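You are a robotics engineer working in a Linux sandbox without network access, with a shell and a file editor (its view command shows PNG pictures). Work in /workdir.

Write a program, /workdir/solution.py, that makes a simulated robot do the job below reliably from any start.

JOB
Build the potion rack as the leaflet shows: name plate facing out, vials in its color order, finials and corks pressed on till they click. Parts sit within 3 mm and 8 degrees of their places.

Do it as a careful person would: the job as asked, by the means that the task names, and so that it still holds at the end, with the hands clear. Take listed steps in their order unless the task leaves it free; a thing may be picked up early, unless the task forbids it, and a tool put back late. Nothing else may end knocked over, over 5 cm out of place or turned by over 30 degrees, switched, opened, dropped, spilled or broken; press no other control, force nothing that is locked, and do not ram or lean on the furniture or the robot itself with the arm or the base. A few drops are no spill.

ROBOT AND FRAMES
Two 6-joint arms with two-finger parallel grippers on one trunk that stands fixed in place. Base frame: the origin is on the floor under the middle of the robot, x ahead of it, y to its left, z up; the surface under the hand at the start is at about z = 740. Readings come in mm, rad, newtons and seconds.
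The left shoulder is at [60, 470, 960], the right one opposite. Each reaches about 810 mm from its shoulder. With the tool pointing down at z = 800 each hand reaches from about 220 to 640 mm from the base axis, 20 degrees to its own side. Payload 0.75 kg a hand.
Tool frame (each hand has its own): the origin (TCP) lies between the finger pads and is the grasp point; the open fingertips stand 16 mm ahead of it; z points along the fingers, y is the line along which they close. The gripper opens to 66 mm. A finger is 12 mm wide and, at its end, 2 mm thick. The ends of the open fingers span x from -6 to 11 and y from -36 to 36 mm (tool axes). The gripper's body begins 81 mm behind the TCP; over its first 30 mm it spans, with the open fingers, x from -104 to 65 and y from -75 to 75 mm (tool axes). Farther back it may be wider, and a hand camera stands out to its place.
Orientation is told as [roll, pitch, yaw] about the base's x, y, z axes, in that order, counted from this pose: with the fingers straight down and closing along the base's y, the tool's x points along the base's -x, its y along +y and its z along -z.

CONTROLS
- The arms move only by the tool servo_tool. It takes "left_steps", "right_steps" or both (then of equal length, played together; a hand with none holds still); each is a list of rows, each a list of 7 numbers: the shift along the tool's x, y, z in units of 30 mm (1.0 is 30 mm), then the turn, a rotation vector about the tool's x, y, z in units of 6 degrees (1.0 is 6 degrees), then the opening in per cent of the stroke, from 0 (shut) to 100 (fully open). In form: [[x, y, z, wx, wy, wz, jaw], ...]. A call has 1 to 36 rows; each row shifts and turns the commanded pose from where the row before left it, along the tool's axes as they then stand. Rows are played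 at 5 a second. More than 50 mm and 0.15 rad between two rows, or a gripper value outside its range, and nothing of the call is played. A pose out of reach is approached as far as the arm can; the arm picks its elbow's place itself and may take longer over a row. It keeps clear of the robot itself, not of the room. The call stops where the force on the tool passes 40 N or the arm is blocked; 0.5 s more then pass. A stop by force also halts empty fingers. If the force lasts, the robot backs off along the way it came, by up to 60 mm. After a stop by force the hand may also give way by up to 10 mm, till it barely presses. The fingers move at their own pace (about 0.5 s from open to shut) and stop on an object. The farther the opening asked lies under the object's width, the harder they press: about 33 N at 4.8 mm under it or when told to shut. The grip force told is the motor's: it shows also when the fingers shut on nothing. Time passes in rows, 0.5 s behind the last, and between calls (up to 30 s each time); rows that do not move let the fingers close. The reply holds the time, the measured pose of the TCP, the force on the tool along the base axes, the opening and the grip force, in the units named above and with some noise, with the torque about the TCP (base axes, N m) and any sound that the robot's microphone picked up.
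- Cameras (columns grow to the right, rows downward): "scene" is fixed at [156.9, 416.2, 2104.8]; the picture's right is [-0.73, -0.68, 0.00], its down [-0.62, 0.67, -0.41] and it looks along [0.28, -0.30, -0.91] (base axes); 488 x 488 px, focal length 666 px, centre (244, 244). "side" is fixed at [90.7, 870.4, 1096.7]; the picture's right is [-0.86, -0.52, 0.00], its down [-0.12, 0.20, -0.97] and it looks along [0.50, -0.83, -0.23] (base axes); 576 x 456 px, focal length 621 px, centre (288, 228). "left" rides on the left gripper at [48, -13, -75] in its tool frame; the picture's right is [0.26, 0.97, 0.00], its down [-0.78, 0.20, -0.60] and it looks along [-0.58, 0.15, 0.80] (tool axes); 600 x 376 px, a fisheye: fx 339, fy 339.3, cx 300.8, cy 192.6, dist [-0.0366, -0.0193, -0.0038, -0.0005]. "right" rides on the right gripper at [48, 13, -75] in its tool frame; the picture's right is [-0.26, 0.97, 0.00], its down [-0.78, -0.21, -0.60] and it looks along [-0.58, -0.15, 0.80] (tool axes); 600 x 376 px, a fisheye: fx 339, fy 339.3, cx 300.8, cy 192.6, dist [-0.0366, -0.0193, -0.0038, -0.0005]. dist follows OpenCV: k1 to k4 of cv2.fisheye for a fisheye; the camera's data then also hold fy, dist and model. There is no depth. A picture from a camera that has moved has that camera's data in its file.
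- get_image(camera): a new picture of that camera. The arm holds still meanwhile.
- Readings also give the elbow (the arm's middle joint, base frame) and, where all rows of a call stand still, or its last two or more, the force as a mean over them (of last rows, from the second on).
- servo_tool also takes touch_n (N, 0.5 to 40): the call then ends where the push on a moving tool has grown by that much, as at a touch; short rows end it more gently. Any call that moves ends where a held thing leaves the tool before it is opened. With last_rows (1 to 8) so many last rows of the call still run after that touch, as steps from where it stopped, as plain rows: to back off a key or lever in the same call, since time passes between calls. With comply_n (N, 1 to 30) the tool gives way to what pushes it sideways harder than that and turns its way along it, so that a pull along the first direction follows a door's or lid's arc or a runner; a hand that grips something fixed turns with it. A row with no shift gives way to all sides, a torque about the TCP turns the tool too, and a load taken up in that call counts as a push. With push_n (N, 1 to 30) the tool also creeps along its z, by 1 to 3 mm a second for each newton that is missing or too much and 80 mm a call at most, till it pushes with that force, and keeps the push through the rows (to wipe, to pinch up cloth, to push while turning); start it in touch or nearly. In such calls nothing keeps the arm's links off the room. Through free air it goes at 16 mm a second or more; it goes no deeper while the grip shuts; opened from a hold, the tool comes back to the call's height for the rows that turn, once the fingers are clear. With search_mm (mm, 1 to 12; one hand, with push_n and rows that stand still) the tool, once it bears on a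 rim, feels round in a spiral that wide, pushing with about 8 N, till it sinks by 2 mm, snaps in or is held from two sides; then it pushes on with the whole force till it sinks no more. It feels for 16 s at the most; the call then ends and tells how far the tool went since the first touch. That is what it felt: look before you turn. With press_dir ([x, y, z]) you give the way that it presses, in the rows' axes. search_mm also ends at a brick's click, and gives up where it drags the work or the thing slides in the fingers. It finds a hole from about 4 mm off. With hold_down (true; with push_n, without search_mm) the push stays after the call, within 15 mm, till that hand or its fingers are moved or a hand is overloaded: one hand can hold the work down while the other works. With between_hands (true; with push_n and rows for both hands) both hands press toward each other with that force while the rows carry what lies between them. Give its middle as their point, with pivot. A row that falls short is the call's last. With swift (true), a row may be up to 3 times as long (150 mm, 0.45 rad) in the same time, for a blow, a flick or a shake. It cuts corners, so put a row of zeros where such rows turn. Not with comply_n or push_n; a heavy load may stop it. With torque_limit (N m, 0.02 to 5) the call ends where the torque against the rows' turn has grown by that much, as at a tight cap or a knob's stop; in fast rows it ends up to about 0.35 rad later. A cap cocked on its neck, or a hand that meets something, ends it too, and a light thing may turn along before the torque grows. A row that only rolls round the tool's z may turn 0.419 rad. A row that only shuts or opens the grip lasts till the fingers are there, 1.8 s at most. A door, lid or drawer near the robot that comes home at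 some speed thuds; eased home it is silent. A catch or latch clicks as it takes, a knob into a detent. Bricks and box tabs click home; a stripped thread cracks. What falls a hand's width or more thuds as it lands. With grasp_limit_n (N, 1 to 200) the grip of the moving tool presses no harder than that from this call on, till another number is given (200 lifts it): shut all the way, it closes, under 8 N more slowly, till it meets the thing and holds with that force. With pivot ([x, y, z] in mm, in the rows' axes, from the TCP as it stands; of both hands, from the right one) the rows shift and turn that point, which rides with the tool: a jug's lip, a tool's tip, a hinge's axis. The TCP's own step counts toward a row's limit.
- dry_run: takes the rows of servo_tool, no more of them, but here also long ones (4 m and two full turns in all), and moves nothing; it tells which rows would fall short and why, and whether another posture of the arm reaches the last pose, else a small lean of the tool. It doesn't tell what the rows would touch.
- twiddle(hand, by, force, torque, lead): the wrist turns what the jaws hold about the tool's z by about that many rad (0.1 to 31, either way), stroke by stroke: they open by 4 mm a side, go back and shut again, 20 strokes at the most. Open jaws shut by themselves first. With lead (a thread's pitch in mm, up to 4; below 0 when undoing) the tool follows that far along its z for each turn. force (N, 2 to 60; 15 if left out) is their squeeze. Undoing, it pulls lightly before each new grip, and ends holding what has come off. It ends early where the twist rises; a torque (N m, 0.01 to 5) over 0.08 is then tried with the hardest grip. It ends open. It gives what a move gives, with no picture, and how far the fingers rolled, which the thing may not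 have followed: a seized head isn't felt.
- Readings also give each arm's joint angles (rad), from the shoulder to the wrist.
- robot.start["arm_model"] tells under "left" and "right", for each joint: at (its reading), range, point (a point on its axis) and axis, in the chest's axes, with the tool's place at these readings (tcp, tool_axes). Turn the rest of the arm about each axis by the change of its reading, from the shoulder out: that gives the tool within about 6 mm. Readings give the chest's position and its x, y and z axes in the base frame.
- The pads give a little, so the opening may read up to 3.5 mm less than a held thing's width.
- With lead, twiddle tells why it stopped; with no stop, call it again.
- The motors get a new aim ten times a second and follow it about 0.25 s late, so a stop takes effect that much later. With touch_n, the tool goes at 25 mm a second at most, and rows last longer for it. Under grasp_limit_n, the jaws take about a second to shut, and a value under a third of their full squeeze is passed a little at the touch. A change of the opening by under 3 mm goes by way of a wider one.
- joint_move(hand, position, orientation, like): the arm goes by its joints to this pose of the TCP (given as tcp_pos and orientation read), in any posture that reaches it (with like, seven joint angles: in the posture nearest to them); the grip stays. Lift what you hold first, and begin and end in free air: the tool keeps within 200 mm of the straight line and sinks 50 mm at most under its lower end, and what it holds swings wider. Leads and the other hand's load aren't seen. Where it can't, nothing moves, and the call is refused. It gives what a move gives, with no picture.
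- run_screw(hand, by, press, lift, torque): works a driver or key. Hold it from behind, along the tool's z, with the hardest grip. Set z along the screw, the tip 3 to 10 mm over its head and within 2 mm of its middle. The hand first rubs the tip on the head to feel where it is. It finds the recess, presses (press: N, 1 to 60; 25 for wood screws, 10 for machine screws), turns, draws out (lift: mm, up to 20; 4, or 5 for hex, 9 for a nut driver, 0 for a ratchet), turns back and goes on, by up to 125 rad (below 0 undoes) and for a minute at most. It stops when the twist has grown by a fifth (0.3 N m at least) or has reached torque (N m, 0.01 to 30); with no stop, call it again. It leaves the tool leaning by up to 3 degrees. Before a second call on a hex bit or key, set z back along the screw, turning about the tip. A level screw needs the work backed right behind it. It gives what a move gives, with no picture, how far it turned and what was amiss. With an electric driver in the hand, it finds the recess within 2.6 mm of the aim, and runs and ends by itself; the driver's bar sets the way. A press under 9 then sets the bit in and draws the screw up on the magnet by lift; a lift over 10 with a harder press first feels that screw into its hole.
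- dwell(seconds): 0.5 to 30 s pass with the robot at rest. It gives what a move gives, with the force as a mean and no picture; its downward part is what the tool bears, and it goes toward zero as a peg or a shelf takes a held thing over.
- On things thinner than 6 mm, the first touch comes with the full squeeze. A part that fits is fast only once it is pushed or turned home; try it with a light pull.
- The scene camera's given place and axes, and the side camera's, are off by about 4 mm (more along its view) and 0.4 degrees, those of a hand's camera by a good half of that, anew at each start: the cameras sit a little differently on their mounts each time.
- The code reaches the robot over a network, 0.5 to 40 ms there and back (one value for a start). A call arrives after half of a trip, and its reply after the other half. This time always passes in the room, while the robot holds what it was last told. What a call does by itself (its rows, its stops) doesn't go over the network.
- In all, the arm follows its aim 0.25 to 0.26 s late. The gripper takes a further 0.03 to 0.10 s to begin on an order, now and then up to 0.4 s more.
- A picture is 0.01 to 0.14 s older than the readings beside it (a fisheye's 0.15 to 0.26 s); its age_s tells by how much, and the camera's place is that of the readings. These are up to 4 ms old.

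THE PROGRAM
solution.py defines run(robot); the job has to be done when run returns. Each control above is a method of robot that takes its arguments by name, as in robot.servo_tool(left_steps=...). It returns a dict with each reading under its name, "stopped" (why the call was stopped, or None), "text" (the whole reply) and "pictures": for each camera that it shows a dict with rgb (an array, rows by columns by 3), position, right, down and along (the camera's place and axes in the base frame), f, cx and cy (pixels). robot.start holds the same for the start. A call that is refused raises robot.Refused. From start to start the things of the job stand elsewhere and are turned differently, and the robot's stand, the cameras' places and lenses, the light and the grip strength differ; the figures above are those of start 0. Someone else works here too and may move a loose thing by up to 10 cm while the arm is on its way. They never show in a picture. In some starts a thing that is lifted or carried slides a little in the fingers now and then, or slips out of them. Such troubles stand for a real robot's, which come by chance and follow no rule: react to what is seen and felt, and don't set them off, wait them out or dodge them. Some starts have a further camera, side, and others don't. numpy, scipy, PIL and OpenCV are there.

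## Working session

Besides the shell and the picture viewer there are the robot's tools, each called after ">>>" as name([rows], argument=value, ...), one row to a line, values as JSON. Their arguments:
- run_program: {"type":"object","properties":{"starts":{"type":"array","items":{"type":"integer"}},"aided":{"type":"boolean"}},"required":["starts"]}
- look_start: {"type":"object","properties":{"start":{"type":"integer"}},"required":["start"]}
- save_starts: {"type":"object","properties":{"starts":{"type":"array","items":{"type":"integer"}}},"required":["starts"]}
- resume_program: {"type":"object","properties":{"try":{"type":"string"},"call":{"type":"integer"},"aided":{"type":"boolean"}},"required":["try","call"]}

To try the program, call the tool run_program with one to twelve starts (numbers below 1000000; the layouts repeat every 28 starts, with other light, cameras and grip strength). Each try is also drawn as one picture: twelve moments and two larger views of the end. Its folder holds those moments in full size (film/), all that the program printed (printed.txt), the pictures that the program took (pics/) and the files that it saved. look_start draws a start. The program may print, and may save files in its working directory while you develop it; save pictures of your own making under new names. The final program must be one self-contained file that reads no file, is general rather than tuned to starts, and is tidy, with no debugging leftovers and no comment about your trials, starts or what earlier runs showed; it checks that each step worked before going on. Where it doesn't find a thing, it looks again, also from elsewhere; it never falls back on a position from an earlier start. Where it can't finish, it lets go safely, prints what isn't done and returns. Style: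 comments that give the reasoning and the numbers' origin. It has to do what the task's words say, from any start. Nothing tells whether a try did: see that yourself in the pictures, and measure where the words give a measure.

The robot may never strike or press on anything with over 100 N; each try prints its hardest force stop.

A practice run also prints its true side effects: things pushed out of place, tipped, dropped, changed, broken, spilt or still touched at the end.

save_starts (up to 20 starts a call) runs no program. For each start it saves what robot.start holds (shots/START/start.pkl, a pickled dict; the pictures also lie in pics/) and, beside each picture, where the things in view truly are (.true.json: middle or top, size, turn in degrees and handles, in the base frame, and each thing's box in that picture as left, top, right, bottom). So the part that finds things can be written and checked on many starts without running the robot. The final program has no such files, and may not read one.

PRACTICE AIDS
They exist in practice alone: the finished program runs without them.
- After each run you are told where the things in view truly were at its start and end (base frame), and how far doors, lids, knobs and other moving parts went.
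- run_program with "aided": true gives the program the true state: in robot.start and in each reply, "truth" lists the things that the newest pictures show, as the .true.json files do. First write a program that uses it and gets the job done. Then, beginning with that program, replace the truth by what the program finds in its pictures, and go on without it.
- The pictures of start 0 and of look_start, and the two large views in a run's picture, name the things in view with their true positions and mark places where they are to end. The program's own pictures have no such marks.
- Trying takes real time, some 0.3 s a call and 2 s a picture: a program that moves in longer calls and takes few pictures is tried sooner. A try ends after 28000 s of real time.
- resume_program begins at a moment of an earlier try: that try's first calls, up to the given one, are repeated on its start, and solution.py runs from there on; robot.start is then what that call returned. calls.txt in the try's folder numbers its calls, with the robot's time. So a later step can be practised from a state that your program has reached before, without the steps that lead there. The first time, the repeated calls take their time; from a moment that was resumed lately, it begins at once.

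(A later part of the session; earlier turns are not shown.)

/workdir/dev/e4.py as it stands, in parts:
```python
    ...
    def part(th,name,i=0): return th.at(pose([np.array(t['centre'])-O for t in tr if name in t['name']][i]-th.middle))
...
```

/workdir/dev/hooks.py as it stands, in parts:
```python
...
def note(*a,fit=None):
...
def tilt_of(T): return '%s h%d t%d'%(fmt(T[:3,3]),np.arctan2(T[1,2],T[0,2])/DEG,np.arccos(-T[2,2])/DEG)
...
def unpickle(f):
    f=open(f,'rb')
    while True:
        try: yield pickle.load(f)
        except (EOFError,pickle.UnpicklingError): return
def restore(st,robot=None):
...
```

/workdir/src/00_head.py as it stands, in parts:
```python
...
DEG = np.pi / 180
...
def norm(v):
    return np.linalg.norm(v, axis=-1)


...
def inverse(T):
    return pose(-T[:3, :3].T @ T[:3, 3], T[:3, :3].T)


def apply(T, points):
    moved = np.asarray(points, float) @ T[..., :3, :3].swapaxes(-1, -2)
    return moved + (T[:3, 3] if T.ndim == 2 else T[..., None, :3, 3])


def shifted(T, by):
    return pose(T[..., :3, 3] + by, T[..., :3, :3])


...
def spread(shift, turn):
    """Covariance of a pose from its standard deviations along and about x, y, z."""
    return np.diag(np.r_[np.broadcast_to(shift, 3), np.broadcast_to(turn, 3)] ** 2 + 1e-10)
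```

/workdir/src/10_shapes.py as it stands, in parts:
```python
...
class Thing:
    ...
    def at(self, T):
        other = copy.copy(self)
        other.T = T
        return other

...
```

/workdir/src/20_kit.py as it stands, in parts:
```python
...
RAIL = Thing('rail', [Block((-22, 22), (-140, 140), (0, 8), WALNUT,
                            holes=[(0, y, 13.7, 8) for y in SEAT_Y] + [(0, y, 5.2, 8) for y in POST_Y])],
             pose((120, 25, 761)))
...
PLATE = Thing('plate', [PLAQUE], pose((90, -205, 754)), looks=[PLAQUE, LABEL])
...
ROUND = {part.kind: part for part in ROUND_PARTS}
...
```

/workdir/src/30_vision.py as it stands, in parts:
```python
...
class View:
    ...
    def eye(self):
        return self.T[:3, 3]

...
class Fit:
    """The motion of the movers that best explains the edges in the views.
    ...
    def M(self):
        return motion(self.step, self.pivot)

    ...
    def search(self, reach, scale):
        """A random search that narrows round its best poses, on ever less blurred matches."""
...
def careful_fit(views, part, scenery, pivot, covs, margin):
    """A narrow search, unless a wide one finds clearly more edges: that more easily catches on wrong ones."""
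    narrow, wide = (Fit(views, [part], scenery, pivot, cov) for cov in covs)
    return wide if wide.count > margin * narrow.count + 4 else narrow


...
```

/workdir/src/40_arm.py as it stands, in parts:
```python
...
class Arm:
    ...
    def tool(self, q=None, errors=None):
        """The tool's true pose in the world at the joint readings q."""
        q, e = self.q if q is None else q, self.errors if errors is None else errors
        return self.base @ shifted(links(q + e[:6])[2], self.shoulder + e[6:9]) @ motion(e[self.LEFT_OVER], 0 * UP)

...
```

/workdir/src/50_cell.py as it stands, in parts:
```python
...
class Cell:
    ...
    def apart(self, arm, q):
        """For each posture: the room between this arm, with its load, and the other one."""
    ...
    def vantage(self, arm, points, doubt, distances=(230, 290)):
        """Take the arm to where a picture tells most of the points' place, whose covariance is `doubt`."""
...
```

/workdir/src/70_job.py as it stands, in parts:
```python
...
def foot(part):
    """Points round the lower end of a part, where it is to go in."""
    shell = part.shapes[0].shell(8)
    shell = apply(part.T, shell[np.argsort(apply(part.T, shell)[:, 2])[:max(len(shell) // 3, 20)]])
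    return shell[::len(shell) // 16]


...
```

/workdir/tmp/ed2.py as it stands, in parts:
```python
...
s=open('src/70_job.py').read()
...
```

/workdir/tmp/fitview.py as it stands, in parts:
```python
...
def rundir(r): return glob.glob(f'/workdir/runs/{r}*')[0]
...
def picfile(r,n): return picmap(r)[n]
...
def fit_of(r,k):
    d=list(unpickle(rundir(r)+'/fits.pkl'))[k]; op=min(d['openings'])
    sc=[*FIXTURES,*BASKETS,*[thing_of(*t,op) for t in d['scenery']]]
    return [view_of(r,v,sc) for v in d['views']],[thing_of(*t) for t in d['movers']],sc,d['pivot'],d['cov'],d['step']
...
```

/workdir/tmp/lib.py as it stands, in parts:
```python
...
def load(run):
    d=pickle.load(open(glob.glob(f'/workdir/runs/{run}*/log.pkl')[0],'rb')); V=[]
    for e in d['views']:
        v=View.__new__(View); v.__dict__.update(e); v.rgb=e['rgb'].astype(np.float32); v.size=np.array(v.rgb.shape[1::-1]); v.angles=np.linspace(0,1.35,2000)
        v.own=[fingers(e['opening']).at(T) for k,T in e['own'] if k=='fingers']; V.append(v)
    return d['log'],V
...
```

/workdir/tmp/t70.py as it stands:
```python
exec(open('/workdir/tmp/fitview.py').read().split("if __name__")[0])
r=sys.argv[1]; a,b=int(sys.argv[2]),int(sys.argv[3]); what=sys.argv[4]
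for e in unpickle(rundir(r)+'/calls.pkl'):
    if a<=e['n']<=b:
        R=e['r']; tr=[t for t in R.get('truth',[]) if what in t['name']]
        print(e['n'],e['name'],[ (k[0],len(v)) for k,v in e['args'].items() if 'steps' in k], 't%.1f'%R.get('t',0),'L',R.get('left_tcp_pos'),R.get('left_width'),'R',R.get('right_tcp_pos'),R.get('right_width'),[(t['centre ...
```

```bash
cd /workdir && awk '$1>=55 && $1<=125' runs/020_start56/log.txt | cut -c1-170 | grep -v "  look"
```

```text
  55   102 left plate rack [-1.2 1.3 -0.0 | 0.0 0.0 0.2] fit#3 [54, 55] share 0.85 n 145 [0.3 0.3 -0.1 | 0.0 0.2 0.2] | est-true [0.1 -0.5 -0.6] tilt 0
  55   102 == PLAN post [-178.2 217.3 773.0] tilt 0 left cost 0.1 pick [-179.4 214.6 781.0] h-108 t0 put [-4.6 123.9 799.0] h122 t0 SEAT 0.9s
  57   110 confirm post fit#4 [57] share 0.66 n 47 [0.4 -0.2 0.0 | 0.0 -0.0 0.0] | est-true [0.2 0.2 0.0] tilt 0
  58   113 at [-0.3 0.7 -0.9 | -0.0 0.2 0.2]
  59   114 gripped 18.30 | est-true [0.4 -0.2 -1.1] tilt 0
  62   121 measure post 1 fit#5 [62] share 0.57 n 58 [-1.0 0.1 1.6 | -0.5 2.0 0.0] in hand [0.5 0.6 38.5]
  62   121 is [-0.8 1.8 24.8 | -0.2 1.9 0.0] rack [-1.2 1.6 -0.0 | 0.0 0.0 0.2] | est-true [-0.4 -0.5 0.8] tilt 0
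  71   131 hover 1.5 [0.8 0.4 -0.4 | 0.1 -0.2 0.0]
  72   132 stuck [1.8 -0.6 1.0] [-6.4 4.2 6.6]
  73   134 dip [2.1 -0.9 1.0] [-4.1 2.7 6.0] False
  74   134 measure post 1 fit#6 [74] share 0.55 n 57 [0.5 -0.0 1.1 | 0.2 1.6 0.0] in hand [0.1 0.6 37.3]
  74   134 is [1.3 -0.8 13.3 | 0.4 1.8 0.0] rack [-1.0 1.5 -0.0 | 0.0 0.0 0.2] | est-true [0.8 -0.5 2.3] tilt 2
  81   142 hover 0.3 [0.0 -0.3 0.5 | -0.2 -0.2 -0.3]
  82   144 stuck [1.7 -1.5 2.3] [-7.0 4.0 5.8]
  83   146 dip [1.6 -1.5 2.2] [-5.1 3.8 6.6] False
  84   146 measure post 1 fit#7 [84] share 0.52 n 53 [0.0 0.0 0.6 | 0.1 0.6 0.0] in hand [-0.1 0.6 36.6]
  84   146 is [1.5 -1.4 13.8 | -0.1 0.4 0.0] rack [-1.0 1.5 -0.0 | 0.0 0.0 0.2] | est-true [0.3 0.2 2.8] tilt 4
  85   148 hover 0.8 [-0.3 0.3 0.4 | 0.1 0.0 0.4]
  86   149 stuck [-0.2 0.4 2.5] [-3.3 1.9 8.5]
  87   151 dip [-0.2 0.4 2.4] [-0.4 -0.5 8.0] False
  88   151 measure post 1 fit#8 [88] share 0.51 n 50 [0.5 -0.0 -0.1 | 0.1 -0.2 -0.0] in hand [0.4 0.5 36.8]
  88   151 is [-0.2 0.3 13.4 | 0.4 -0.0 -0.0] rack [-0.7 1.6 -0.0 | 0.0 0.0 0.2] | est-true [0.6 -0.4 2.4] tilt 4
  91   155 hover 0.8 [0.0 -0.4 -0.2 | -0.2 0.2 2.2]
  92   156 stuck [1.7 -1.9 2.9] [-5.2 4.4 4.9]
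  93   158 dip [1.8 -1.9 2.8] [0.7 -1.2 8.5] False
  94   158 measure post 1 fit#9 [94] share 0.52 n 52 [-0.3 0.2 -0.1 | 0.0 -0.2 -0.0] in hand [0.2 0.3 36.9]
  94   158 is [1.9 -1.7 13.6 | -0.2 -0.1 -0.0] rack [-0.9 1.5 -0.0 | 0.0 0.0 0.2] | est-true [0.5 -0.1 2.6] tilt 4
 100   164 hover 0.7 [-0.2 -0.2 0.8 | -0.2 -0.0 -1.6]
 101   166 stuck [1.4 -1.4 2.5] [-6.2 3.8 7.8]
 102   168 dip [1.5 -1.5 2.5] [-6.4 3.8 6.7] False
 103   168 measure post 1 fit#10 [103] share 0.52 n 53 [0.1 -0.1 0.4 | 0.0 0.2 0.0] in hand [0.3 0.3 36.5]
 103   168 is [1.3 -1.5 13.8 | -0.3 0.1 0.0] rack [-0.7 1.4 0.0 | 0.0 -0.0 0.2] | est-true [0.2 0.1 2.8] tilt 4
 107   172 hover 0.8 [-0.3 0.1 0.5 | 0.2 -0.1 -0.1]
 108   174 stuck [1.5 0.4 2.9] [-1.9 1.8 8.5]
 109   176 dip [1.4 0.3 2.9] [0.0 0.8 8.1] False
 110   176 measure post 1 fit#11 [110] share 0.53 n 53 [-0.3 -0.3 -0.4 | -0.1 -0.1 0.0] in hand [0.1 0.7 36.8]
 110   176 is [1.3 0.2 13.6 | 0.4 -0.3 -0.0] rack [-0.8 1.4 0.0 | 0.0 -0.0 0.2] | est-true [-0.1 -0.6 2.6] tilt 4
 111   178 hover 0.9 [0.2 0.7 -1.3 | 0.4 0.1 -0.4]
 112   179 stuck [1.4 -0.1 2.6] [-5.2 4.1 8.4]
 113   181 dip [1.8 -0.5 2.5] [-1.0 1.2 10.3] False
 114   181 measure post 1 fit#12 [114] share 0.55 n 57 [0.0 0.1 -0.3 | 0.2 0.1 -0.0] in hand [0.0 0.5 37.1]
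 114   181 is [1.6 -0.3 13.4 | 0.2 0.3 0.0] rack [-0.6 1.3 0.0 | 0.0 -0.0 0.2] | est-true [0.7 -0.1 2.4] tilt 3
 115   183 hover 1.0 [-0.3 -0.5 -0.5 | -0.1 0.2 0.0]
 116   184 stuck [0.2 -0.5 2.4] [-2.7 1.3 11.3]
 117   186 dip [0.4 -0.7 2.3] [3.7 -0.7 11.6] False
 117   186 !! SETBACK the post doesn't go in
 124   215 measure post 2 fit#13 [122, 124] share 0.54 n 91 [-0.2 -0.1 -2.6 | 0.5 3.4 -0.0] in hand [1.4 -0.4 39.1]
 124   215 is [-2.1 1.5 2.9 | 0.5 3.4 0.0] | est-true [-0.2 0.2 -0.2] tilt 4
```

```bash
cd /workdir && export OMP_NUM_THREADS=1; timeout 100 python3 tmp/t70.py 020_start77 245 256 red | cut -c1-200; timeout 100 python3 tmp/t70.py 020_start56 59 63 post | cut -c1-200; cat tmp/t83.py; cat tmp/fitview.py; grep -h "measure" runs/019*/log.txt runs/020*/log.txt | awk '{print $4,$5}' | sed 's/^\(red\|yellow\|green\|blue\|purple\)/vial/' | sort | uniq -c
```

```text
245 servo_tool [('l', 1)] t441.3 L [592.0, 272.9, 821.7] 24.6 R [476.9, -84.0, 866.6] 38.0 [([590.0, 268.0, 795.0], 0)] 
246 servo_tool [('l', 32)] t448.4 L [482.7, 125.2, 921.5] 24.6 R [477.1, -84.0, 868.6] 38.0 [([481.0, 123.0, 895.0], 1)] 
247 servo_tool [('l', 5)] t449.9 L [480.6, 126.8, 896.0] 24.6 R [477.1, -83.9, 868.9] 38.0 [([479.0, 124.0, 869.0], 1)] 
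248 get_image [] t0.0 L None None R None None [([479.0, 124.0, 869.0], 1)] 
249 get_image [] t0.0 L None None R None None [([479.0, 124.0, 869.0], 1)] 
250 get_image [] t0.0 L None None R None None [([479.0, 124.0, 869.0], 1)] 
251 servo_tool [('l', 36)] t466.7 L [396.0, 147.9, 883.3] 24.6 R [477.2, -83.3, 871.5] 38.0 [([394.0, 140.0, 856.0], 0)] 
252 servo_tool [('l', 8)] t468.8 L [361.6, 162.4, 871.8] 24.6 R [477.2, -83.2, 871.7] 38.0 [([361.0, 154.0, 845.0], 0)] 
253 servo_tool [('l', 5)] t470.4 L [360.3, 163.4, 828.4] 24.6 R [477.2, -83.2, 871.9] 38.0 [([360.0, 155.0, 801.0], 0)] 
254 get_image [] t0.0 L None None R None None [([360.0, 155.0, 801.0], 0)] 
255 servo_tool [('r', 26)] t476.4 L [360.1, 163.6, 827.4] 24.6 R [301.1, 0.1, 869.4] 65.6 [([359.0, 156.0, 800.0], 0)] 
256 get_image [] t0.0 L None None R None None [([359.0, 156.0, 800.0], 0)] 
59 servo_tool [('l', 1)] t114.2 L [351.0, 258.9, 781.3] 18.3 R [489.4, 34.7, 826.0] 23.9 [([351.0, 253.0, 773.0], 0), ([357.0, 133.0, 773.0], 0)] 
60 servo_tool [('l', 27)] t120.2 L [528.5, 167.5, 829.3] 18.3 R [489.9, 35.2, 828.3] 23.9 [([527.0, 161.0, 821.0], 0), ([357.0, 133.0, 773.0], 0)] 
61 servo_tool [('l', 3)] t121.4 L [529.8, 167.8, 823.3] 18.3 R [490.0, 35.3, 828.6] 23.9 [([529.0, 161.0, 815.0], 0), ([357.0, 133.0, 773.0], 0)] 
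62 get_image [] t0.0 L None None R None None [([529.0, 161.0, 815.0], 0), ([357.0, 133.0, 773.0], 0)] 
63 servo_tool [('l', 5)] t123.5 L [531.3, 167.0, 814.4] 18.3 R [490.0, 35.1, 829.2] 23.9 [([531.0, 159.0, 806.0], 2), ([357.0, 133.0, 773.0], 0)] 
exec(open('tmp/t81.py').read().split("if __name__=='__main__':\n  for s,name")[0])
S=list(unpickle('runs/019_start76/states.pkl')); st=S[-1]; cell=restore(st)
part=[p for p in cell.loose if p.kind=='post'][0]; things=cell.things(part)
s=Site(cell,part,things); ok=np.nonzero(np.isfinite(s.costs))[0]; print(ok,s.costs[ok],[tilt_of(s.tools[k]) for k in ok])
for lying in (0,1):
    E=stopovers(cell,part,things,lying); print(len(E),[np.round(min(e.costs[k] for e in E),1) for k in ok])
seats=undone(cell)['posts']; print(cheapest(cell,part,seats).cost)
exec(open('/workdir/tmp/lib.py').read())
def unpickle(f):
    f=open(f,'rb')
    while True:
        try: yield pickle.load(f)
        except (EOFError,pickle.UnpicklingError): return
def rundir(r): return glob.glob(f'/workdir/runs/{r}*')[0]
def thing_of(kind,T,opening=66):
    K={**KINDS,'bar':BASE,'leaflet':LEAFLET,'trunk':TRUNK,'limb':LIMB}
    return (fingers(opening) if kind=='fingers' else hand(round(opening)) if kind=='hand' else K[kind]).at(T)
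@functools.cache
def picmap(r):
    N=[e['n'] for e in unpickle(rundir(r)+'/calls.pkl') if e['name']=='get_image']; P=sorted((f for f in glob.glob(rundir(r)+'/pics/*.png') if '/000_' not in f),key=lambda f:int(f.split('/')[-1].split('_')[0]))
    if len(N)!=len(P): print('pics',len(N),len(P))
    return dict(zip(N[::-1],P[::-1]))
def picfile(r,n): return picmap(r)[n]
def view_of(r,d,things=()):
    f=picfile(r,d['n']); p=json.load(open(f[:-3]+'json')); p['rgb']=cv2.imread(f)[...,::-1]
    v=View(p); v.T=d['T']; v.own=[thing_of(k,T,d['opening']) for k,T in d['own']]; v.n=d['n']; v.side=d['side']; v.balance([*FIXTURES,*things]); return v
def fit_of(r,k):
    d=list(unpickle(rundir(r)+'/fits.pkl'))[k]; op=min(d['openings'])
    sc=[*FIXTURES,*BASKETS,*[thing_of(*t,op) for t in d['scenery']]]
    return [view_of(r,v,sc) for v in d['views']],[thing_of(*t) for t in d['movers']],sc,d['pivot'],d['cov'],d['step']
def tiles(r,k,half=55,px=400,refit=True):
    V,M,S,p,cov,step=fit_of(r,k); f=Fit(V,M,S,p,cov); out=[]
    if not refit: f.step=step
    c=apply(f.M,M[0].centre)
    for v in V:
        im,proj=crop(v,c,half,px); im=(255*(im/255)**.8).astype(np.uint8)
        g=copy.copy(f); g.views=[v]; keep=f.step.copy(); g.refine(1.0)
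        if hasattr(g,'found'):
            P=v.eye+v.rays(g.pixels)*100
            for q,ok in zip(proj(P),g.found): cv2.circle(im,tuple(np.rint(q).astype(int)),1,(0,255,0) if ok else (0,0,255),-1)
        cv2.putText(im,f'#{k} {v.n}{v.side[0]} {g.share:.2f}',(3,14),0,.45,(0,255,255)); out.append(im)
    return out
def sheet(T,cols=4):
    T=T+[np.zeros_like(T[0])]*(-len(T)%cols); return np.vstack([np.hstack(T[i:i+cols]) for i in range(0,len(T),cols)])
if __name__=='__main__':
    T=[t for k in sys.argv[3:] for t in tiles(sys.argv[1],int(k),float(sys.argv[2]))]; cv2.imwrite('/workdir/tmp/a.png',sheet(T,min(4,len(T))))
      5 cork 1
     69 cork 2
      3 finial 1
     28 finial 2
      1 finial 3
     34 plate 2
     10 post 1
     67 post 2
     42 rail 2
      2 vial 0
     24 vial 1
    167 vial 2
```

```bash
cd /workdir && export OMP_NUM_THREADS=1; head -20 tmp/t81.py; cat tmp/build.py; cat > tmp/t91.py <<'E'
exec(open('tmp/t81.py').read().split("if __name__=='__main__':\n  for s,name")[0])
def state_at(run,n):
    st=[s for s in unpickle(f'runs/{run}/states.pkl') if s['n']<=n][-1]; cell=restore(st)
    R=[e['r'] for e in unpickle(f'runs/{run}/calls.pkl') if e['n']<=n and e['name']=='servo_tool'][-1]
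    for a in cell.arms:
        a.note(R); v=[v for v in unpickle(f'runs/{run}/views.pkl') if v['n']<=n and v['side']==a.side][-1]; a.errors=v['errors']
        if v['n']>st['n'] and len(v['own'])>1:
            k,T=v['own'][1]; a.load={**ROUND,'rail':RAIL,'plate':PLATE}[k].at(inverse(a.tool(v['q']))@T)
            cell.loose.remove(min((p for p in cell.loose if p.kind==k),key=lambda p:0))
    return cell
if __name__=='__main__':
    cell=state_at(sys.argv[1],int(sys.argv[2])); arm=[a for a in cell.arms if a.load][0]; o=arm.other
    print(tilt_of(arm.tool()),tilt_of(o.tool()),'apart',cell.apart(o,o.q[None]))
    _r=cell.route
    def route(a,T,op):
        r=_r(a,T,op); print(tilt_of(T),r and cell.apart(a,r[0][::2]).round()[:14]); return r
    cell.route=route; cell.travel=lambda *a:print('travel')
    print(cell.vantage(o,foot(arm.held),np.diag([2,.3,2.])**2))
E
timeout 200 python3 tmp/t91.py 020_start56 62;  timeout 200 python3 tmp/t91.py 020_start77 248
```

```text
exec(open('tmp/t41.py').read().split("if __name__")[0])
def why(cell,part,n=6):
    things=cell.things(part); way=holds(part.kind); tools=squared(part)@way.tools
    tilt, roll = np.arccos(np.clip(-tools[..., 2, 2], -1, 1)), np.arcsin(abs(tools[..., 2, 1]))
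    print(part.kind,part.centre,part.axis,'leaflet',[t.T[:3,3] for t in cell.furniture if t.kind=='leaflet'])
    for arm in cell.arms:
        q=arm.joints(tools); r=np.minimum(reserve(q),reserve(arm.joints(shifted(tools,50*UP)))+.06); ok=(r>0)&(tilt<76*DEG)&(roll<31*DEG)&np.isfinite(way.costs)
        print(arm.side,ok.sum())
        if ok.any():
            free=room(tools[ok],way.opening,things,6); k=np.argsort(-free)[:n]
            for i in k:
                T=tools[ok][i]; print('  ',tilt_of(T),'roll %.0f'%(roll[ok][i]/DEG),'free %.1f'%free[i],'res %.2f'%r[ok][i],[(t.kind,round(float(room(T[None],way.opening,[t],6)[0]),1)) for t in things if room(T[None],way.opening,[t],6)<5])
def upto(cell,name):
    for k,seats in STEPS.items():
        if k==name: break
        for s in seats:
            cell.rack.built.append(s.part)
            c=[p for p in cell.loose if p.kind==s.part.kind]
            if c: cell.loose.remove(c[0])
if __name__=='__main__':
import glob,sys
out=''.join(open(f).read() for f in sorted(glob.glob('/workdir/src/*.py')))
if sys.argv[1]=='final': out=''.join(l for l in out.splitlines(True) if not l.rstrip().endswith('#dev'))
else: out+='\n\nDEV=dict(%s)\n'%sys.argv[1]+open('/workdir/dev/hooks.py').read()+''.join(open(f).read() for f in sys.argv[2:])
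compile(out,'solution.py','exec'); open('/workdir/solution.py','w').write(out); print(len(out.splitlines()),'lines')
[-2.9 125.8 821.3] h92 t0 [-37.3 -3.4 830.6] h88 t38 apart [59.57]
[-29.9 -45.5 892.6] h89 t29 [60. 59. 59. 58. 55. 53. 50. 48. 46. 44. 42. 41. 40. 39.]
[-73.1 -33.2 892.6] h75 t29 [60. 59. 59. 57. 54. 51. 48. 46. 44. 42. 41. 40. 39. 39.]
[-111.7 -10.1 892.6] h60 t29 [60. 60. 55. 49. 47. 45. 42. 41. 39. 37. 36. 34. 33. 32.]
[-143.0 22.2 892.6] h45 t29 [60. 60. 55. 49. 47. 44. 41. 38. 35. 33. 31. 28. 26. 25.]
[-164.9 61.5 892.6] h29 t29 [60. 60. 55. 49. 47. 42. 37. 32. 28. 24. 21. 16. 12. 13.]
False
[-0.1 86.6 896.2] h56 t0 [-0.9 -120.0 869.5] h23 t0 apart [48.91]
[-34.3 -82.8 940.9] h90 t30 [49. 48. 46. 44. 43. 42. 42. 42. 44. 45. 46. 46. 47. 49.]
[-77.6 -70.5 940.9] h74 t29 [49. 49. 47. 46. 44. 43. 43. 42. 42. 42. 42. 41. 41. 41.]
[-116.2 -47.5 940.9] h59 t30 [49. 49. 47. 46. 45. 43. 43. 42. 41. 41. 41. 41. 40. 38.]
[-147.5 -15.2 940.9] h45 t30 [49. 49. 47. 46. 44. 43. 42. 41. 40. 40. 39. 39. 38. 35.]
[-169.5 24.1 940.9] h29 t29 [49. 49. 47. 45. 44. 42. 41. 40. 39. 38. 37. 36. 33. 31.]
[-180.5 67.7 940.9] h14 t29 [49. 49. 47. 44. 42. 40. 38. 37. 35. 34. 32. 30. 26. 23.]
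False
```

```bash
cd /workdir && export OMP_NUM_THREADS=1; cat > tmp/t92.py <<'E'
# measure fits of vials: a wide search along the axis
exec(open('/workdir/tmp/fitview.py').read().split("if __name__")[0])
import re,time
for d in sorted(glob.glob('/workdir/runs/%s*'%sys.argv[1])):
    r=d.split('/')[-1]; D=list(unpickle(d+'/fits.pkl')); L=open(d+'/log.txt').read().split('\n'); out=[]
    for i,l in enumerate(L):
        m=re.search(r'measure (red|yellow|green|blue|purple) \d fit#(\d+)',l)
        if not m: continue
        k=int(m[2]); V,M,S,p,cov,step=fit_of(r,k); part=M[0]
        tool=[t for t in S if t.kind=='hand'][-1].T; axes=np.kron(np.eye(2),tool[:3,:3])
        covs=[axes@spread((s,.5,s),np.array([.8,pv,.8])*DEG)@axes.T for s,pv in((2.5,4),(6,10))]
        a=careful_fit(V,part,S,p,covs,1.1)
        b=Fit(V,[part.at(shifted(part.T,-20*part.axis))],S,p,covs[1])
        et=re.search(r'est-true (\[.*?\])',L[i+1]); 
        if b.count>a.count*.9 and norm(apply(a.M,part.centre)-apply(b.M,part.centre-20*part.axis))>2.5 or norm(step[:3])>8:
            print(r,k,len(V),'old',step[:3].round(1),'n',a.count,'%.2f'%a.share,'slid',(apply(b.M,part.centre-20*part.axis)-part.centre).round(1),b.count,'%.2f'%b.share,'et',et and et[1],flush=True)
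E
(timeout 550 python3 tmp/t92.py 020_start7 > tmp/o1.txt &  timeout 550 python3 tmp/t92.py '020_start[156]' > tmp/o2.txt; wait); cat tmp/o1.txt tmp/o2.txt | cut -c1-170
```

```text
020_start70 46 1 old [-0.8 -0.1  1.2] n 71 0.91 slid [-0.5 -0.3 -9.1] 69 0.88 et [0.1 -0.1 0.8]
020_start74 30 2 old [0.6 0.  1.7] n 105 0.65 slid [ 0.9  0.3 -1.9] 104 0.66 et [-0.1 -0.9 -0.2]
020_start74 39 1 old [ 0.1  0.3 -0.1] n 44 0.51 slid [  0.6   0.3 -21.9] 78 0.77 et [-0.3 -0.2 21.9]
020_start74 41 2 old [ -0.   -0.8 -20.9] n 152 0.88 slid [ -0.7  -2.2 -20.8] 155 0.89 et [-0.4 -0.3 -0.8]
020_start104 28 2 old [-0.7  0.5  0.4] n 147 0.94 slid [-0.9  0.2 -5. ] 148 0.87 et [-1.3 -0.5 1.1]
020_start104 29 2 old [ 0.5 -0.5 -0.1] n 61 0.80 slid [  0.7  -0.3 -14.4] 61 0.76 et [-0.4 -0.0 0.5]
020_start104 37 2 old [ 0.2 -0.6 -2.2] n 124 0.73 slid [  0.1  -0.4 -24.1] 146 0.90 et [0.3 -0.7 22.6]
020_start104 38 2 old [  0.1  -0.3 -14.4] n 102 0.74 slid [ -1.7   3.2 -21.2] 101 0.83 et [1.5 -1.8 6.1]
020_start104 48 1 old [-0.1 -0.1  2.1] n 75 0.93 slid [ -0.4  -0.2 -10.9] 70 0.83 et [-0.0 -1.2 1.8]
020_start56 34 2 old [ 0.2 -0.3  0.8] n 106 0.76 slid [-0.1 -0.2 -6.3] 106 0.75 et [-0.3 -0.7 0.3]
020_start56 38 2 old [ 0.7 -0.4 -2.4] n 110 0.72 slid [ 0.6  0.5 -6.4] 109 0.69 et [-0.3 -1.2 -2.0]
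020_start56 42 2 old [ 2.9 -8.4  1.4] n 52 0.36 slid [  2.6 -11.2 -27.1] 40 0.28 et [-6.7 -2.2 -18.0]
020_start69 30 2 old [ 0.1 -0.4  3.2] n 78 0.62 slid [ -1.   -0.8 -11.5] 71 0.53 et [-0.5 -0.5 0.3]
020_start69 46 1 old [-0.3 -0.1  0.8] n 72 0.85 slid [ -0.3  -0.2 -10.7] 65 0.82 et [0.3 -0.2 0.7]
```

```bash
cd /workdir && export OMP_NUM_THREADS=1; awk '$1>=318 && $1<=350' runs/020_start56/log.txt | cut -c1-190; timeout 100 python3 tmp/t70.py 020_start56 324 343 green | grep servo| cut -c1-150
```

```text
 319   528 left yellow rack [-1.2 1.6 0.0 | -0.0 -0.0 0.2] fit#40 [318, 319] share 0.70 n 86 [0.2 0.2 -1.0 | -0.4 -0.8 0.0] | est-true [-0.1 -0.2 -0.0] tilt 0
 319   528 == PLAN green [-105.1 220.1 795.0] tilt 0 left cost 2.7 pick [-105.5 219.6 823.5] h49 t22 put [-1.4 2.3 838.5] h-70 t22 SEAT 0.5s
 322   541 confirm green fit#41 [322] share 0.65 n 54 [0.4 -0.4 0.1 | -0.0 -0.0 0.0] | est-true [0.3 -0.3 0.1] tilt 0
 323   544 at [0.1 0.9 -0.7 | -0.1 -0.3 0.4]
 324   545 gripped 24.30 | est-true [0.0 0.2 -0.4] tilt 0
 327   554   RESTART left 0.19 45 0.99 282 [6.2 -6.0 17.6 | -1.6 -2.1 0.2]
 327   554   look left board 0.99 n 282 rack 0.73 n 80 [-9.1 6.4 -18.6 | 1.9 2.3 0.0] slid [0.1 0.1 0.0]
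 331   562 measure green 2 fit#42 [329, 331] share 0.40 n 60 [2.9 -8.4 1.4 | -1.7 -0.4 0.1] in hand [21.4 -2.2 71.1]
 331   562 is [-9.7 0.2 52.0 | 0.0 1.6 -0.0] rack [-1.3 1.6 0.0 | -0.0 -0.0 0.1] | est-true [-6.7 -2.2 -18.0] tilt 0
 331   562 !! SETBACK the green has slipped too far in the fingers
 334   578   look left board 0.07 n 1 rack 0.31 n 83 [0.0 0.0 0.0 | -0.0 -0.0 -0.0] slid [0.0 0.0 0.0]
 335   578 measure green 1 fit#43 [335] share 0.67 n 41 [-2.4 -1.4 0.9 | -2.3 3.9 0.0] in hand [24.0 -0.2 65.6]
 335   578 is [-4.8 -3.2 8.9 | -2.2 3.7 -0.0] | est-true [-2.9 15.5 -13.3] tilt 3
 338   583 set [1.4 -0.2 -1.2 | 0.2 -0.1 0.2] [-3.4 4.7 -1.2] | est-true [-2.6 15.9 -13.2] tilt 4
 342   589    recovered; lost []
 342   589 == PLAN green [-118.6 -0.1 793.8] tilt 0 right cost 3.1 pick [-126.5 0.1 818.1] h-1 t37 put [-7.8 -2.7 834.3] h33 t37 SEAT 0.4s
 345   600 !! SETBACK the green is no longer where it was
324 servo_tool [('l', 1)] t544.6 L [424.7, 268.7, 820.5] 24.3 R [299.4, -444.6, 992.7] 65.9 [([425.0, 255.0, 795.0], 0)] 
325 servo_tool [('l', 33)] t552.2 L [536.3, 44.1, 941.9] 24.3 R [298.6, -444.7, 992.7] 65.9 [([527.0, 40.0, 911.0], 1)] 
326 servo_tool [('l', 7)] t554.2 L [531.7, 47.9, 905.6] 24.3 R [298.5, -444.7, 992.7] 65.9 [([517.0, 47.0, 862.0], 3)] 
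328 servo_tool [('r', 16)] t558.4 L [533.2, 46.6, 908.8] 24.3 R [347.3, -17.4, 924.0] 65.9 [([526.0, 40.0, 879.0], 0)] 
330 servo_tool [('r', 15)] t562.4 L [534.0, 46.2, 909.3] 24.3 R [481.9, -125.2, 921.0] 65.9 [([527.0, 39.0, 880.0], 0)] 
332 servo_tool [('l', 27)] t576.6 L [425.4, 36.1, 911.8] 24.3 R [483.3, -124.4, 921.5] 65.9 [([420.0, 22.0, 888.0], 3)] 
333 servo_tool [('l', 6)] t578.4 L [418.2, 33.4, 842.0] 24.3 R [483.3, -124.4, 921.5] 65.9 [([411.0, 18.0, 817.0], 3)] 
336 servo_tool [('l', 7)] t581.1 L [419.5, 34.2, 833.5] 24.3 R [483.4, -124.4, 921.4] 65.9 [([414.0, 19.0, 809.0], 4)] 
337 servo_tool [('l', 4)] t582.4 L [418.9, 35.3, 829.2] 24.3 R [483.4, -124.4, 921.4] 65.9 [([413.0, 20.0, 805.0], 3)] 
338 servo_tool [('l', 2)] t583.3 L [420.0, 34.3, 830.8] 24.3 R [483.5, -124.4, 921.4] 65.9 [([414.0, 19.0, 807.0], 4)] 
339 servo_tool [('l', 1)] t584.3 L [420.5, 33.8, 830.9] 39.5 R [483.5, -124.4, 921.3] 65.9 [([417.0, 19.0, 795.0], 0)] 
340 servo_tool [('l', 8)] t586.4 L [420.9, 33.1, 881.6] 39.5 R [483.5, -124.4, 921.3] 65.9 [([417.0, 19.0, 795.0], 0)] 
341 servo_tool [('l', 3)] t587.6 L [420.2, 32.5, 882.8] 39.5 R [483.5, -124.4, 921.2] 65.9 [([417.0, 19.0, 795.0], 0)] 
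342 servo_tool [('r', 3)] t588.7 L [420.2, 32.4, 883.2] 39.5 R [483.6, -124.4, 921.2] 65.9 [([417.0, 19.0, 795.0], 0)] 
343 servo_tool [('l', 19)] t594.5 L [314.2, 504.1, 1003.2] 65.8 R [483.6, -124.4, 921.0] 65.9 [([417.0, 19.0, 795.0], 0)] 
```

```bash
cd /workdir && export OMP_NUM_THREADS=1; grep -A1 "RESTART" runs/019*/log.txt runs/020*/log.txt | grep " look " | sed 's/runs\///; s/\/log.txt//' | awk '$2>45' | cut -c1-125; cat > tmp/t93.py <<'E'
exec(open('/workdir/tmp/fitview.py').read().split("if __name__")[0])
r=sys.argv[1]; a,b=int(sys.argv[2]),int(sys.argv[3]); s=sys.argv[4]
for e in unpickle(rundir(r)+'/calls.pkl'):
    if a<=e['n']<=b:
        R=e['r']
        if e['name']=='servo_tool': print(e['n'],R['t'],R[s+'_tcp_pos'],np.round(np.array(R[s+'_joint angles'])/DEG,1),R[s+'_ft_force'],np.round(np.sum(e['args'].get(s+'_steps',[[0]*7]),0)[:3]*30,1))
        else: print(e['n'],e['args'],{k:v for k,v in R.items() if k!='truth'})
E
timeout 100 python3 tmp/t93.py 020_start56 324 333 left | cut -c1-260
```

```text
020_start56- 327   554   look left board 0.99 n 282 rack 0.73 n 80 [-9.1 6.4 -18.6 | 1.9 2.3 0.0] slid [0.1 0.1 0.0]
020_start56- 353   616   look left board 0.96 n 273 rack 0.89 n 418 [11.6 -8.6 15.0 | -1.8 -2.4 0.2] slid [0.0 0.0 -0.0]
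020_start74- 275   541   look left board 0.94 n 231 rack 0.76 n 50 [-1.3 2.0 -5.0 | 0.3 0.9 0.3] slid [0.0 0.1 0.0]
020_start74- 291   564   look left board 0.99 n 189 rack 0.68 n 75 [1.9 -2.8 5.3 | -0.6 -0.7 -0.1] slid [-0.0 3.1 0.0]
324 544.6 [424.7, 268.7, 820.5] [ 38.4  27.    0.  102.9 -24.7  55.3 106.1] [1.0, -1.2, 4.2] [0. 0. 0.]
325 552.2 [536.3, 44.1, 941.9] [ 37.   60.    0.   16.9  15.4  86.7 -32.5] [3.5, -2.2, 0.1] [-128.  -201.3 -110.8]
326 554.2 [531.7, 47.9, 905.6] [ 37.   52.4   0.   38.9  16.3  72.2 -35.4] [-5.2, 4.6, -1.6] [14.   1.9 31.2]
327 {'camera': 'left'} {'stopped': None, 'text': 'taken', 'taken': ''}
328 558.4 [533.2, 46.6, 908.8] [ 37.   52.4   0.   38.4  16.3  72.1 -35.4] [-3.9, 3.6, -1.4] [0 0 0]
329 {'camera': 'right'} {'stopped': None, 'text': 'taken', 'taken': ''}
330 562.4 [534.0, 46.2, 909.3] [ 37.   52.4   0.   38.3  16.3  72.1 -35.4] [-3.8, 1.8, -0.5] [0 0 0]
331 {'camera': 'right'} {'stopped': None, 'text': 'taken', 'taken': ''}
332 576.6 [425.4, 36.1, 911.8] [ 56.5  46.1   0.   48.5 -19.1  83.6  89.3] [6.1, -7.2, -0.9] [ 72.1 -46.6 -24.3]
333 578.4 [418.2, 33.4, 842.0] [ 56.8  49.8   0.   54.9 -18.1  75.   92.9] [0.7, -0.4, 1.8] [37.2  3.6 81.8]
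```

```bash
cd /workdir && export OMP_NUM_THREADS=1; cat > tmp/t94.py <<'E'
exec(open('/workdir/tmp/fitview.py').read().split("if __name__")[0])
import re
tot=0
for d in sorted(glob.glob('/workdir/runs/0[12][09]_start*')):
    if '010' in d: continue
    C=[e for e in unpickle(d+'/calls.pkl') if e['name']=='servo_tool']
    tot+=len([v for v in unpickle(d+'/views.pkl') if v['n']>45])
    for l in open(d+'/log.txt'):
        m=re.match(r' *(\d+) +\d+ +look (\w+) board (\S+) n (\d+).*?\[(.*?)\|(.*?)\]',l)
        if not m or int(m[1])<45: continue
        t=np.array(m[5].split(),float); s=m[2]; n=int(m[1])
        if norm(t)<float(sys.argv[1]): continue
        M=[i for i,e in enumerate(C) if e['n']<n and s+'_steps' in e['args']][-1]
        q,q0=(np.array(C[i]['r'][s+'_joint angles'])[[0,1,3,4,5,6]]/DEG for i in(M,M-1))
        print(d[-10:],n,s[0],m[4],t,m[6],'q',q[1:5].round().astype(int),'dq',(q-q0)[:5].round().astype(int),'rows',len(C[M]['args'][s+'_steps']),'ago',n-C[M]['n'])
print(tot)
E
timeout 300 python3 tmp/t94.py 4 | cut -c1-170
```

```text
20_start56 327 l 282 [ -9.1   6.4 -18.6]  1.9 2.3 0.0 q [52 39 16 72] dq [  0  -8  22   1 -14] rows 7 ago 1
20_start56 353 l 273 [11.6 -8.6 15. ]  -1.8 -2.4 0.2 q [20 94 18 58] dq [ 48  39 -27  13 -20] rows 16 ago 1
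20_start56 355 l 32 [-4.7 -0.  -1.3]  0.2 0.4 -0.4 q [36 78 36 58] dq [  1  16 -16  18   1] rows 28 ago 1
20_start58 48 r 18 [-2.9  2.1  9.3]  1.2 -1.4 0.3 q [54 53  0 65] dq [0 0 0 0 0] rows 2 ago 1
20_start74 275 l 231 [-1.3  2.  -5. ]  0.3 0.9 0.3 q [56 34 11 74] dq [  0  -6  18   1 -18] rows 7 ago 1
20_start74 291 l 189 [ 1.9 -2.8  5.3]  -0.6 -0.7 -0.1 q [59 40 13 65] dq [0 0 0 0 0] rows 2 ago 1
20_start74 300 l 402 [-4.1 -0.2 -0.8]  -0.1 0.3 -0.4 q [  5 124 -12  52] dq [-13 -53  89 -24 -20] rows 19 ago 1
1779
```

```bash
cd /workdir && export OMP_NUM_THREADS=1; awk '$1>=270 && $1<=286' runs/020_start74/log.txt | cut -c1-190; timeout 100 python3 tmp/t70.py 020_start74 271 290 green | grep servo| cut -c1-150; ls runs/020_start56/pics | sed -n '120,124p'; python3 - <<'E'
exec(open('/workdir/tmp/fitview.py').read().split("if __name__")[0])
for r,n in(('020_start56',327),('020_start56',320),('020_start56',322),('020_start74',275)):
    try: f=picfile(r,n); p=json.load(open(f[:-3]+'json')); print(f[-20:],p['position'],p.get('age_s'))
    except KeyError: pass
for r,n in(('020_start56',327),('020_start74',275)):
    v=[v for v in unpickle(rundir(r)+'/views.pkl') if v['n']==n][0]; print(v['q']/DEG)
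    for w in [w for w in unpickle(rundir(r)+'/views.pkl') if w['side']=='left' and n-20<w['n']<n+40]: print(w['n'],(w['errors'][:6]/DEG).round(1),w['errors'][6:9].round(1))
E
```

```text
 270   530 at [-0.2 -0.7 -1.1 | -0.3 0.1 0.2]
 271   531 gripped 24.50 | est-true [0.7 0.5 -0.2] tilt 0
 275   541   RESTART left 0.29 69 0.94 231 [1.6 -2.3 5.4 | -0.4 -0.6 -0.1]
 275   541   look left board 0.94 n 231 rack 0.76 n 50 [-1.3 2.0 -5.0 | 0.3 0.9 0.3] slid [0.0 0.1 0.0]
 278   546 measure green 2 fit#35 [276, 278] share 0.79 n 128 [1.6 -2.1 6.6 | 0.2 -1.7 0.0] in hand [22.8 2.0 62.6]
 278   546 is [-0.1 0.7 68.9 | 0.3 -1.2 0.0] rack [-0.2 -0.0 -0.0 | -0.0 0.0 -0.1] | est-true [-0.3 -0.5 -0.2] tilt 1
 285   554 hover 0.8 [-0.2 0.9 -1.4 | 0.6 0.1 -0.1]
 286   556 slid [-2.6 -0.7 -2.9] [-6.4 4.1 2.2]
271 servo_tool [('l', 1)] t530.7 L [446.0, 349.8, 812.7] 24.5 R [365.2, -101.7, 882.2] 66.1 [([442.0, 349.0, 784.0], 0)] 
272 servo_tool [('l', 36)] t538.7 L [469.3, 1.1, 930.5] 24.5 R [365.3, -101.8, 883.2] 66.1 [([465.0, 1.0, 909.0], 5)] 
273 servo_tool [('l', 1)] t539.4 L [469.2, 1.1, 930.6] 24.5 R [365.3, -101.8, 883.3] 66.1 [([465.0, 1.0, 909.0], 5)] 
274 servo_tool [('l', 7)] t541.4 L [479.7, -11.0, 897.5] 24.5 R [365.3, -101.8, 883.4] 66.1 [([478.0, -13.0, 877.0], 1)] 
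277 servo_tool [('r', 13)] t545.5 L [480.6, -11.7, 899.3] 24.5 R [306.3, -42.1, 939.4] 66.1 [([479.0, -14.0, 879.0], 1)] 
279 servo_tool [('l', 7)] t548.0 L [484.4, -13.2, 881.3] 24.5 R [306.4, -41.6, 939.7] 66.1 [([481.0, -17.0, 861.0], 6)] 
280 servo_tool [('l', 2)] t548.9 L [484.6, -11.8, 879.5] 24.5 R [306.4, -41.3, 939.8] 66.1 [([482.0, -15.0, 860.0], 6)] 
281 servo_tool [('l', 2)] t549.9 L [484.7, -11.1, 879.5] 24.5 R [306.4, -41.1, 939.9] 66.1 [([482.0, -14.0, 860.0], 5)] 
282 servo_tool [('l', 2)] t550.8 L [484.0, -10.2, 880.8] 24.5 R [306.5, -41.0, 939.9] 66.1 [([480.0, -13.0, 861.0], 6)] 
283 servo_tool [('l', 2)] t551.8 L [486.6, -12.4, 889.1] 24.5 R [306.5, -40.9, 940.0] 66.1 [([484.0, -16.0, 869.0], 6)] 
284 servo_tool [('l', 2)] t552.7 L [486.0, -10.4, 878.5] 24.5 R [306.5, -40.8, 940.0] 66.1 [([482.0, -14.0, 858.0], 6)] 
285 servo_tool [('l', 2)] t553.6 L [484.5, -10.5, 881.1] 24.5 R [306.7, -41.0, 940.3] 66.1 [([481.0, -14.0, 861.0], 5)] 
286 servo_tool [('l', 9)] t556.0 L [484.3, -9.7, 875.5] 24.5 R [306.8, -40.8, 940.3] 66.1 [([481.0, -13.0, 856.0], 6)] 
287 servo_tool [('l', 4)] t557.3 L [485.3, -8.3, 869.8] 24.5 R [306.8, -40.7, 940.3] 66.1 [([482.0, -12.0, 850.0], 6)] 
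288 servo_tool [('l', 19)] t561.7 L [481.7, -11.4, 829.9] 24.5 R [306.5, -40.3, 940.2] 66.1 [([481.0, -14.0, 809.0], 1)] 
289 servo_tool [('l', 3)] t562.8 L [482.6, -11.9, 829.7] 24.5 R [306.5, -40.3, 940.2] 66.1 [([481.0, -15.0, 809.0], 1)] 
290 servo_tool [('l', 2)] t563.7 L [482.8, -12.0, 829.6] 24.5 R [306.5, -40.3, 940.2] 66.1 [([482.0, -15.0, 809.0], 1)] 
247_left.png
248_right.json
248_right.png
251_left.json
251_left.png
56/pics/366_left.png [500.7, 114.0, 957.9] 0.193
56/pics/361_left.png [380.4, 186.4, 936.8] 0.226
74/pics/313_left.png [454.0, 55.1, 952.6] 0.198
[-36.98  52.15  39.28 -16.35  71.96  35.41]
312 [-1.3  0.6 -1.1  3.8 -1.5 -1.1] [-6.2  2.  -1.7]
318 [-1.3  0.6 -1.1  3.8 -1.5 -1.1] [-6.1  2.  -1.7]
322 [-1.2  0.6 -1.1  3.8 -1.5 -1.1] [-6.2  1.9 -1.6]
327 [-1.1  1.5  0.1  3.8 -0.6 -1.1] [-10.2   2.6  -1.6]
334 [-1.1  1.5  0.1  3.8 -0.6 -1.1] [-10.2   2.6  -1.6]
353 [ 0.7 -0.3  0.5  3.3 -1.8  1.1] [-10.7 -14.1   0.1]
355 [-1.1  0.7 -1.6  3.9 -1.2 -1.2] [-8.1  1.3 -2.4]
360 [-1.2  0.9 -1.6  4.  -1.3 -1.1] [-8.   1.6 -1.1]
[-45.66  55.3   33.93 -10.79  74.3   36.61]
260 [ 0.8  0.  -0.5 -2.7 -1.   1.1] [-10.    4.3  -0.4]
266 [ 0.8  0.  -0.5 -2.7 -1.   1.1] [-10.    4.3  -0.4]
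269 [ 0.8  0.  -0.5 -2.7 -1.1  1.1] [-10.    4.2  -0.2]
275 [ 1.   0.3 -0.2 -2.9 -0.8  1.1] [-11.1   4.3  -0.2]
291 [ 1.1  0.  -0.4 -2.9 -1.1  1.4] [-11.6   2.9  -0.2]
297 [ 0.6  0.2 -1.4 -2.6 -0.5  0.5] [-9.   7.3 -3.4]
300 [ 0.9 -0.1 -0.6 -2.8 -0.9  1.2] [-10.5   4.5  -2.5]
307 [ 0.9 -0.2 -0.6 -2.7 -0.8  1.1] [-10.7   4.2  -3.4]
```

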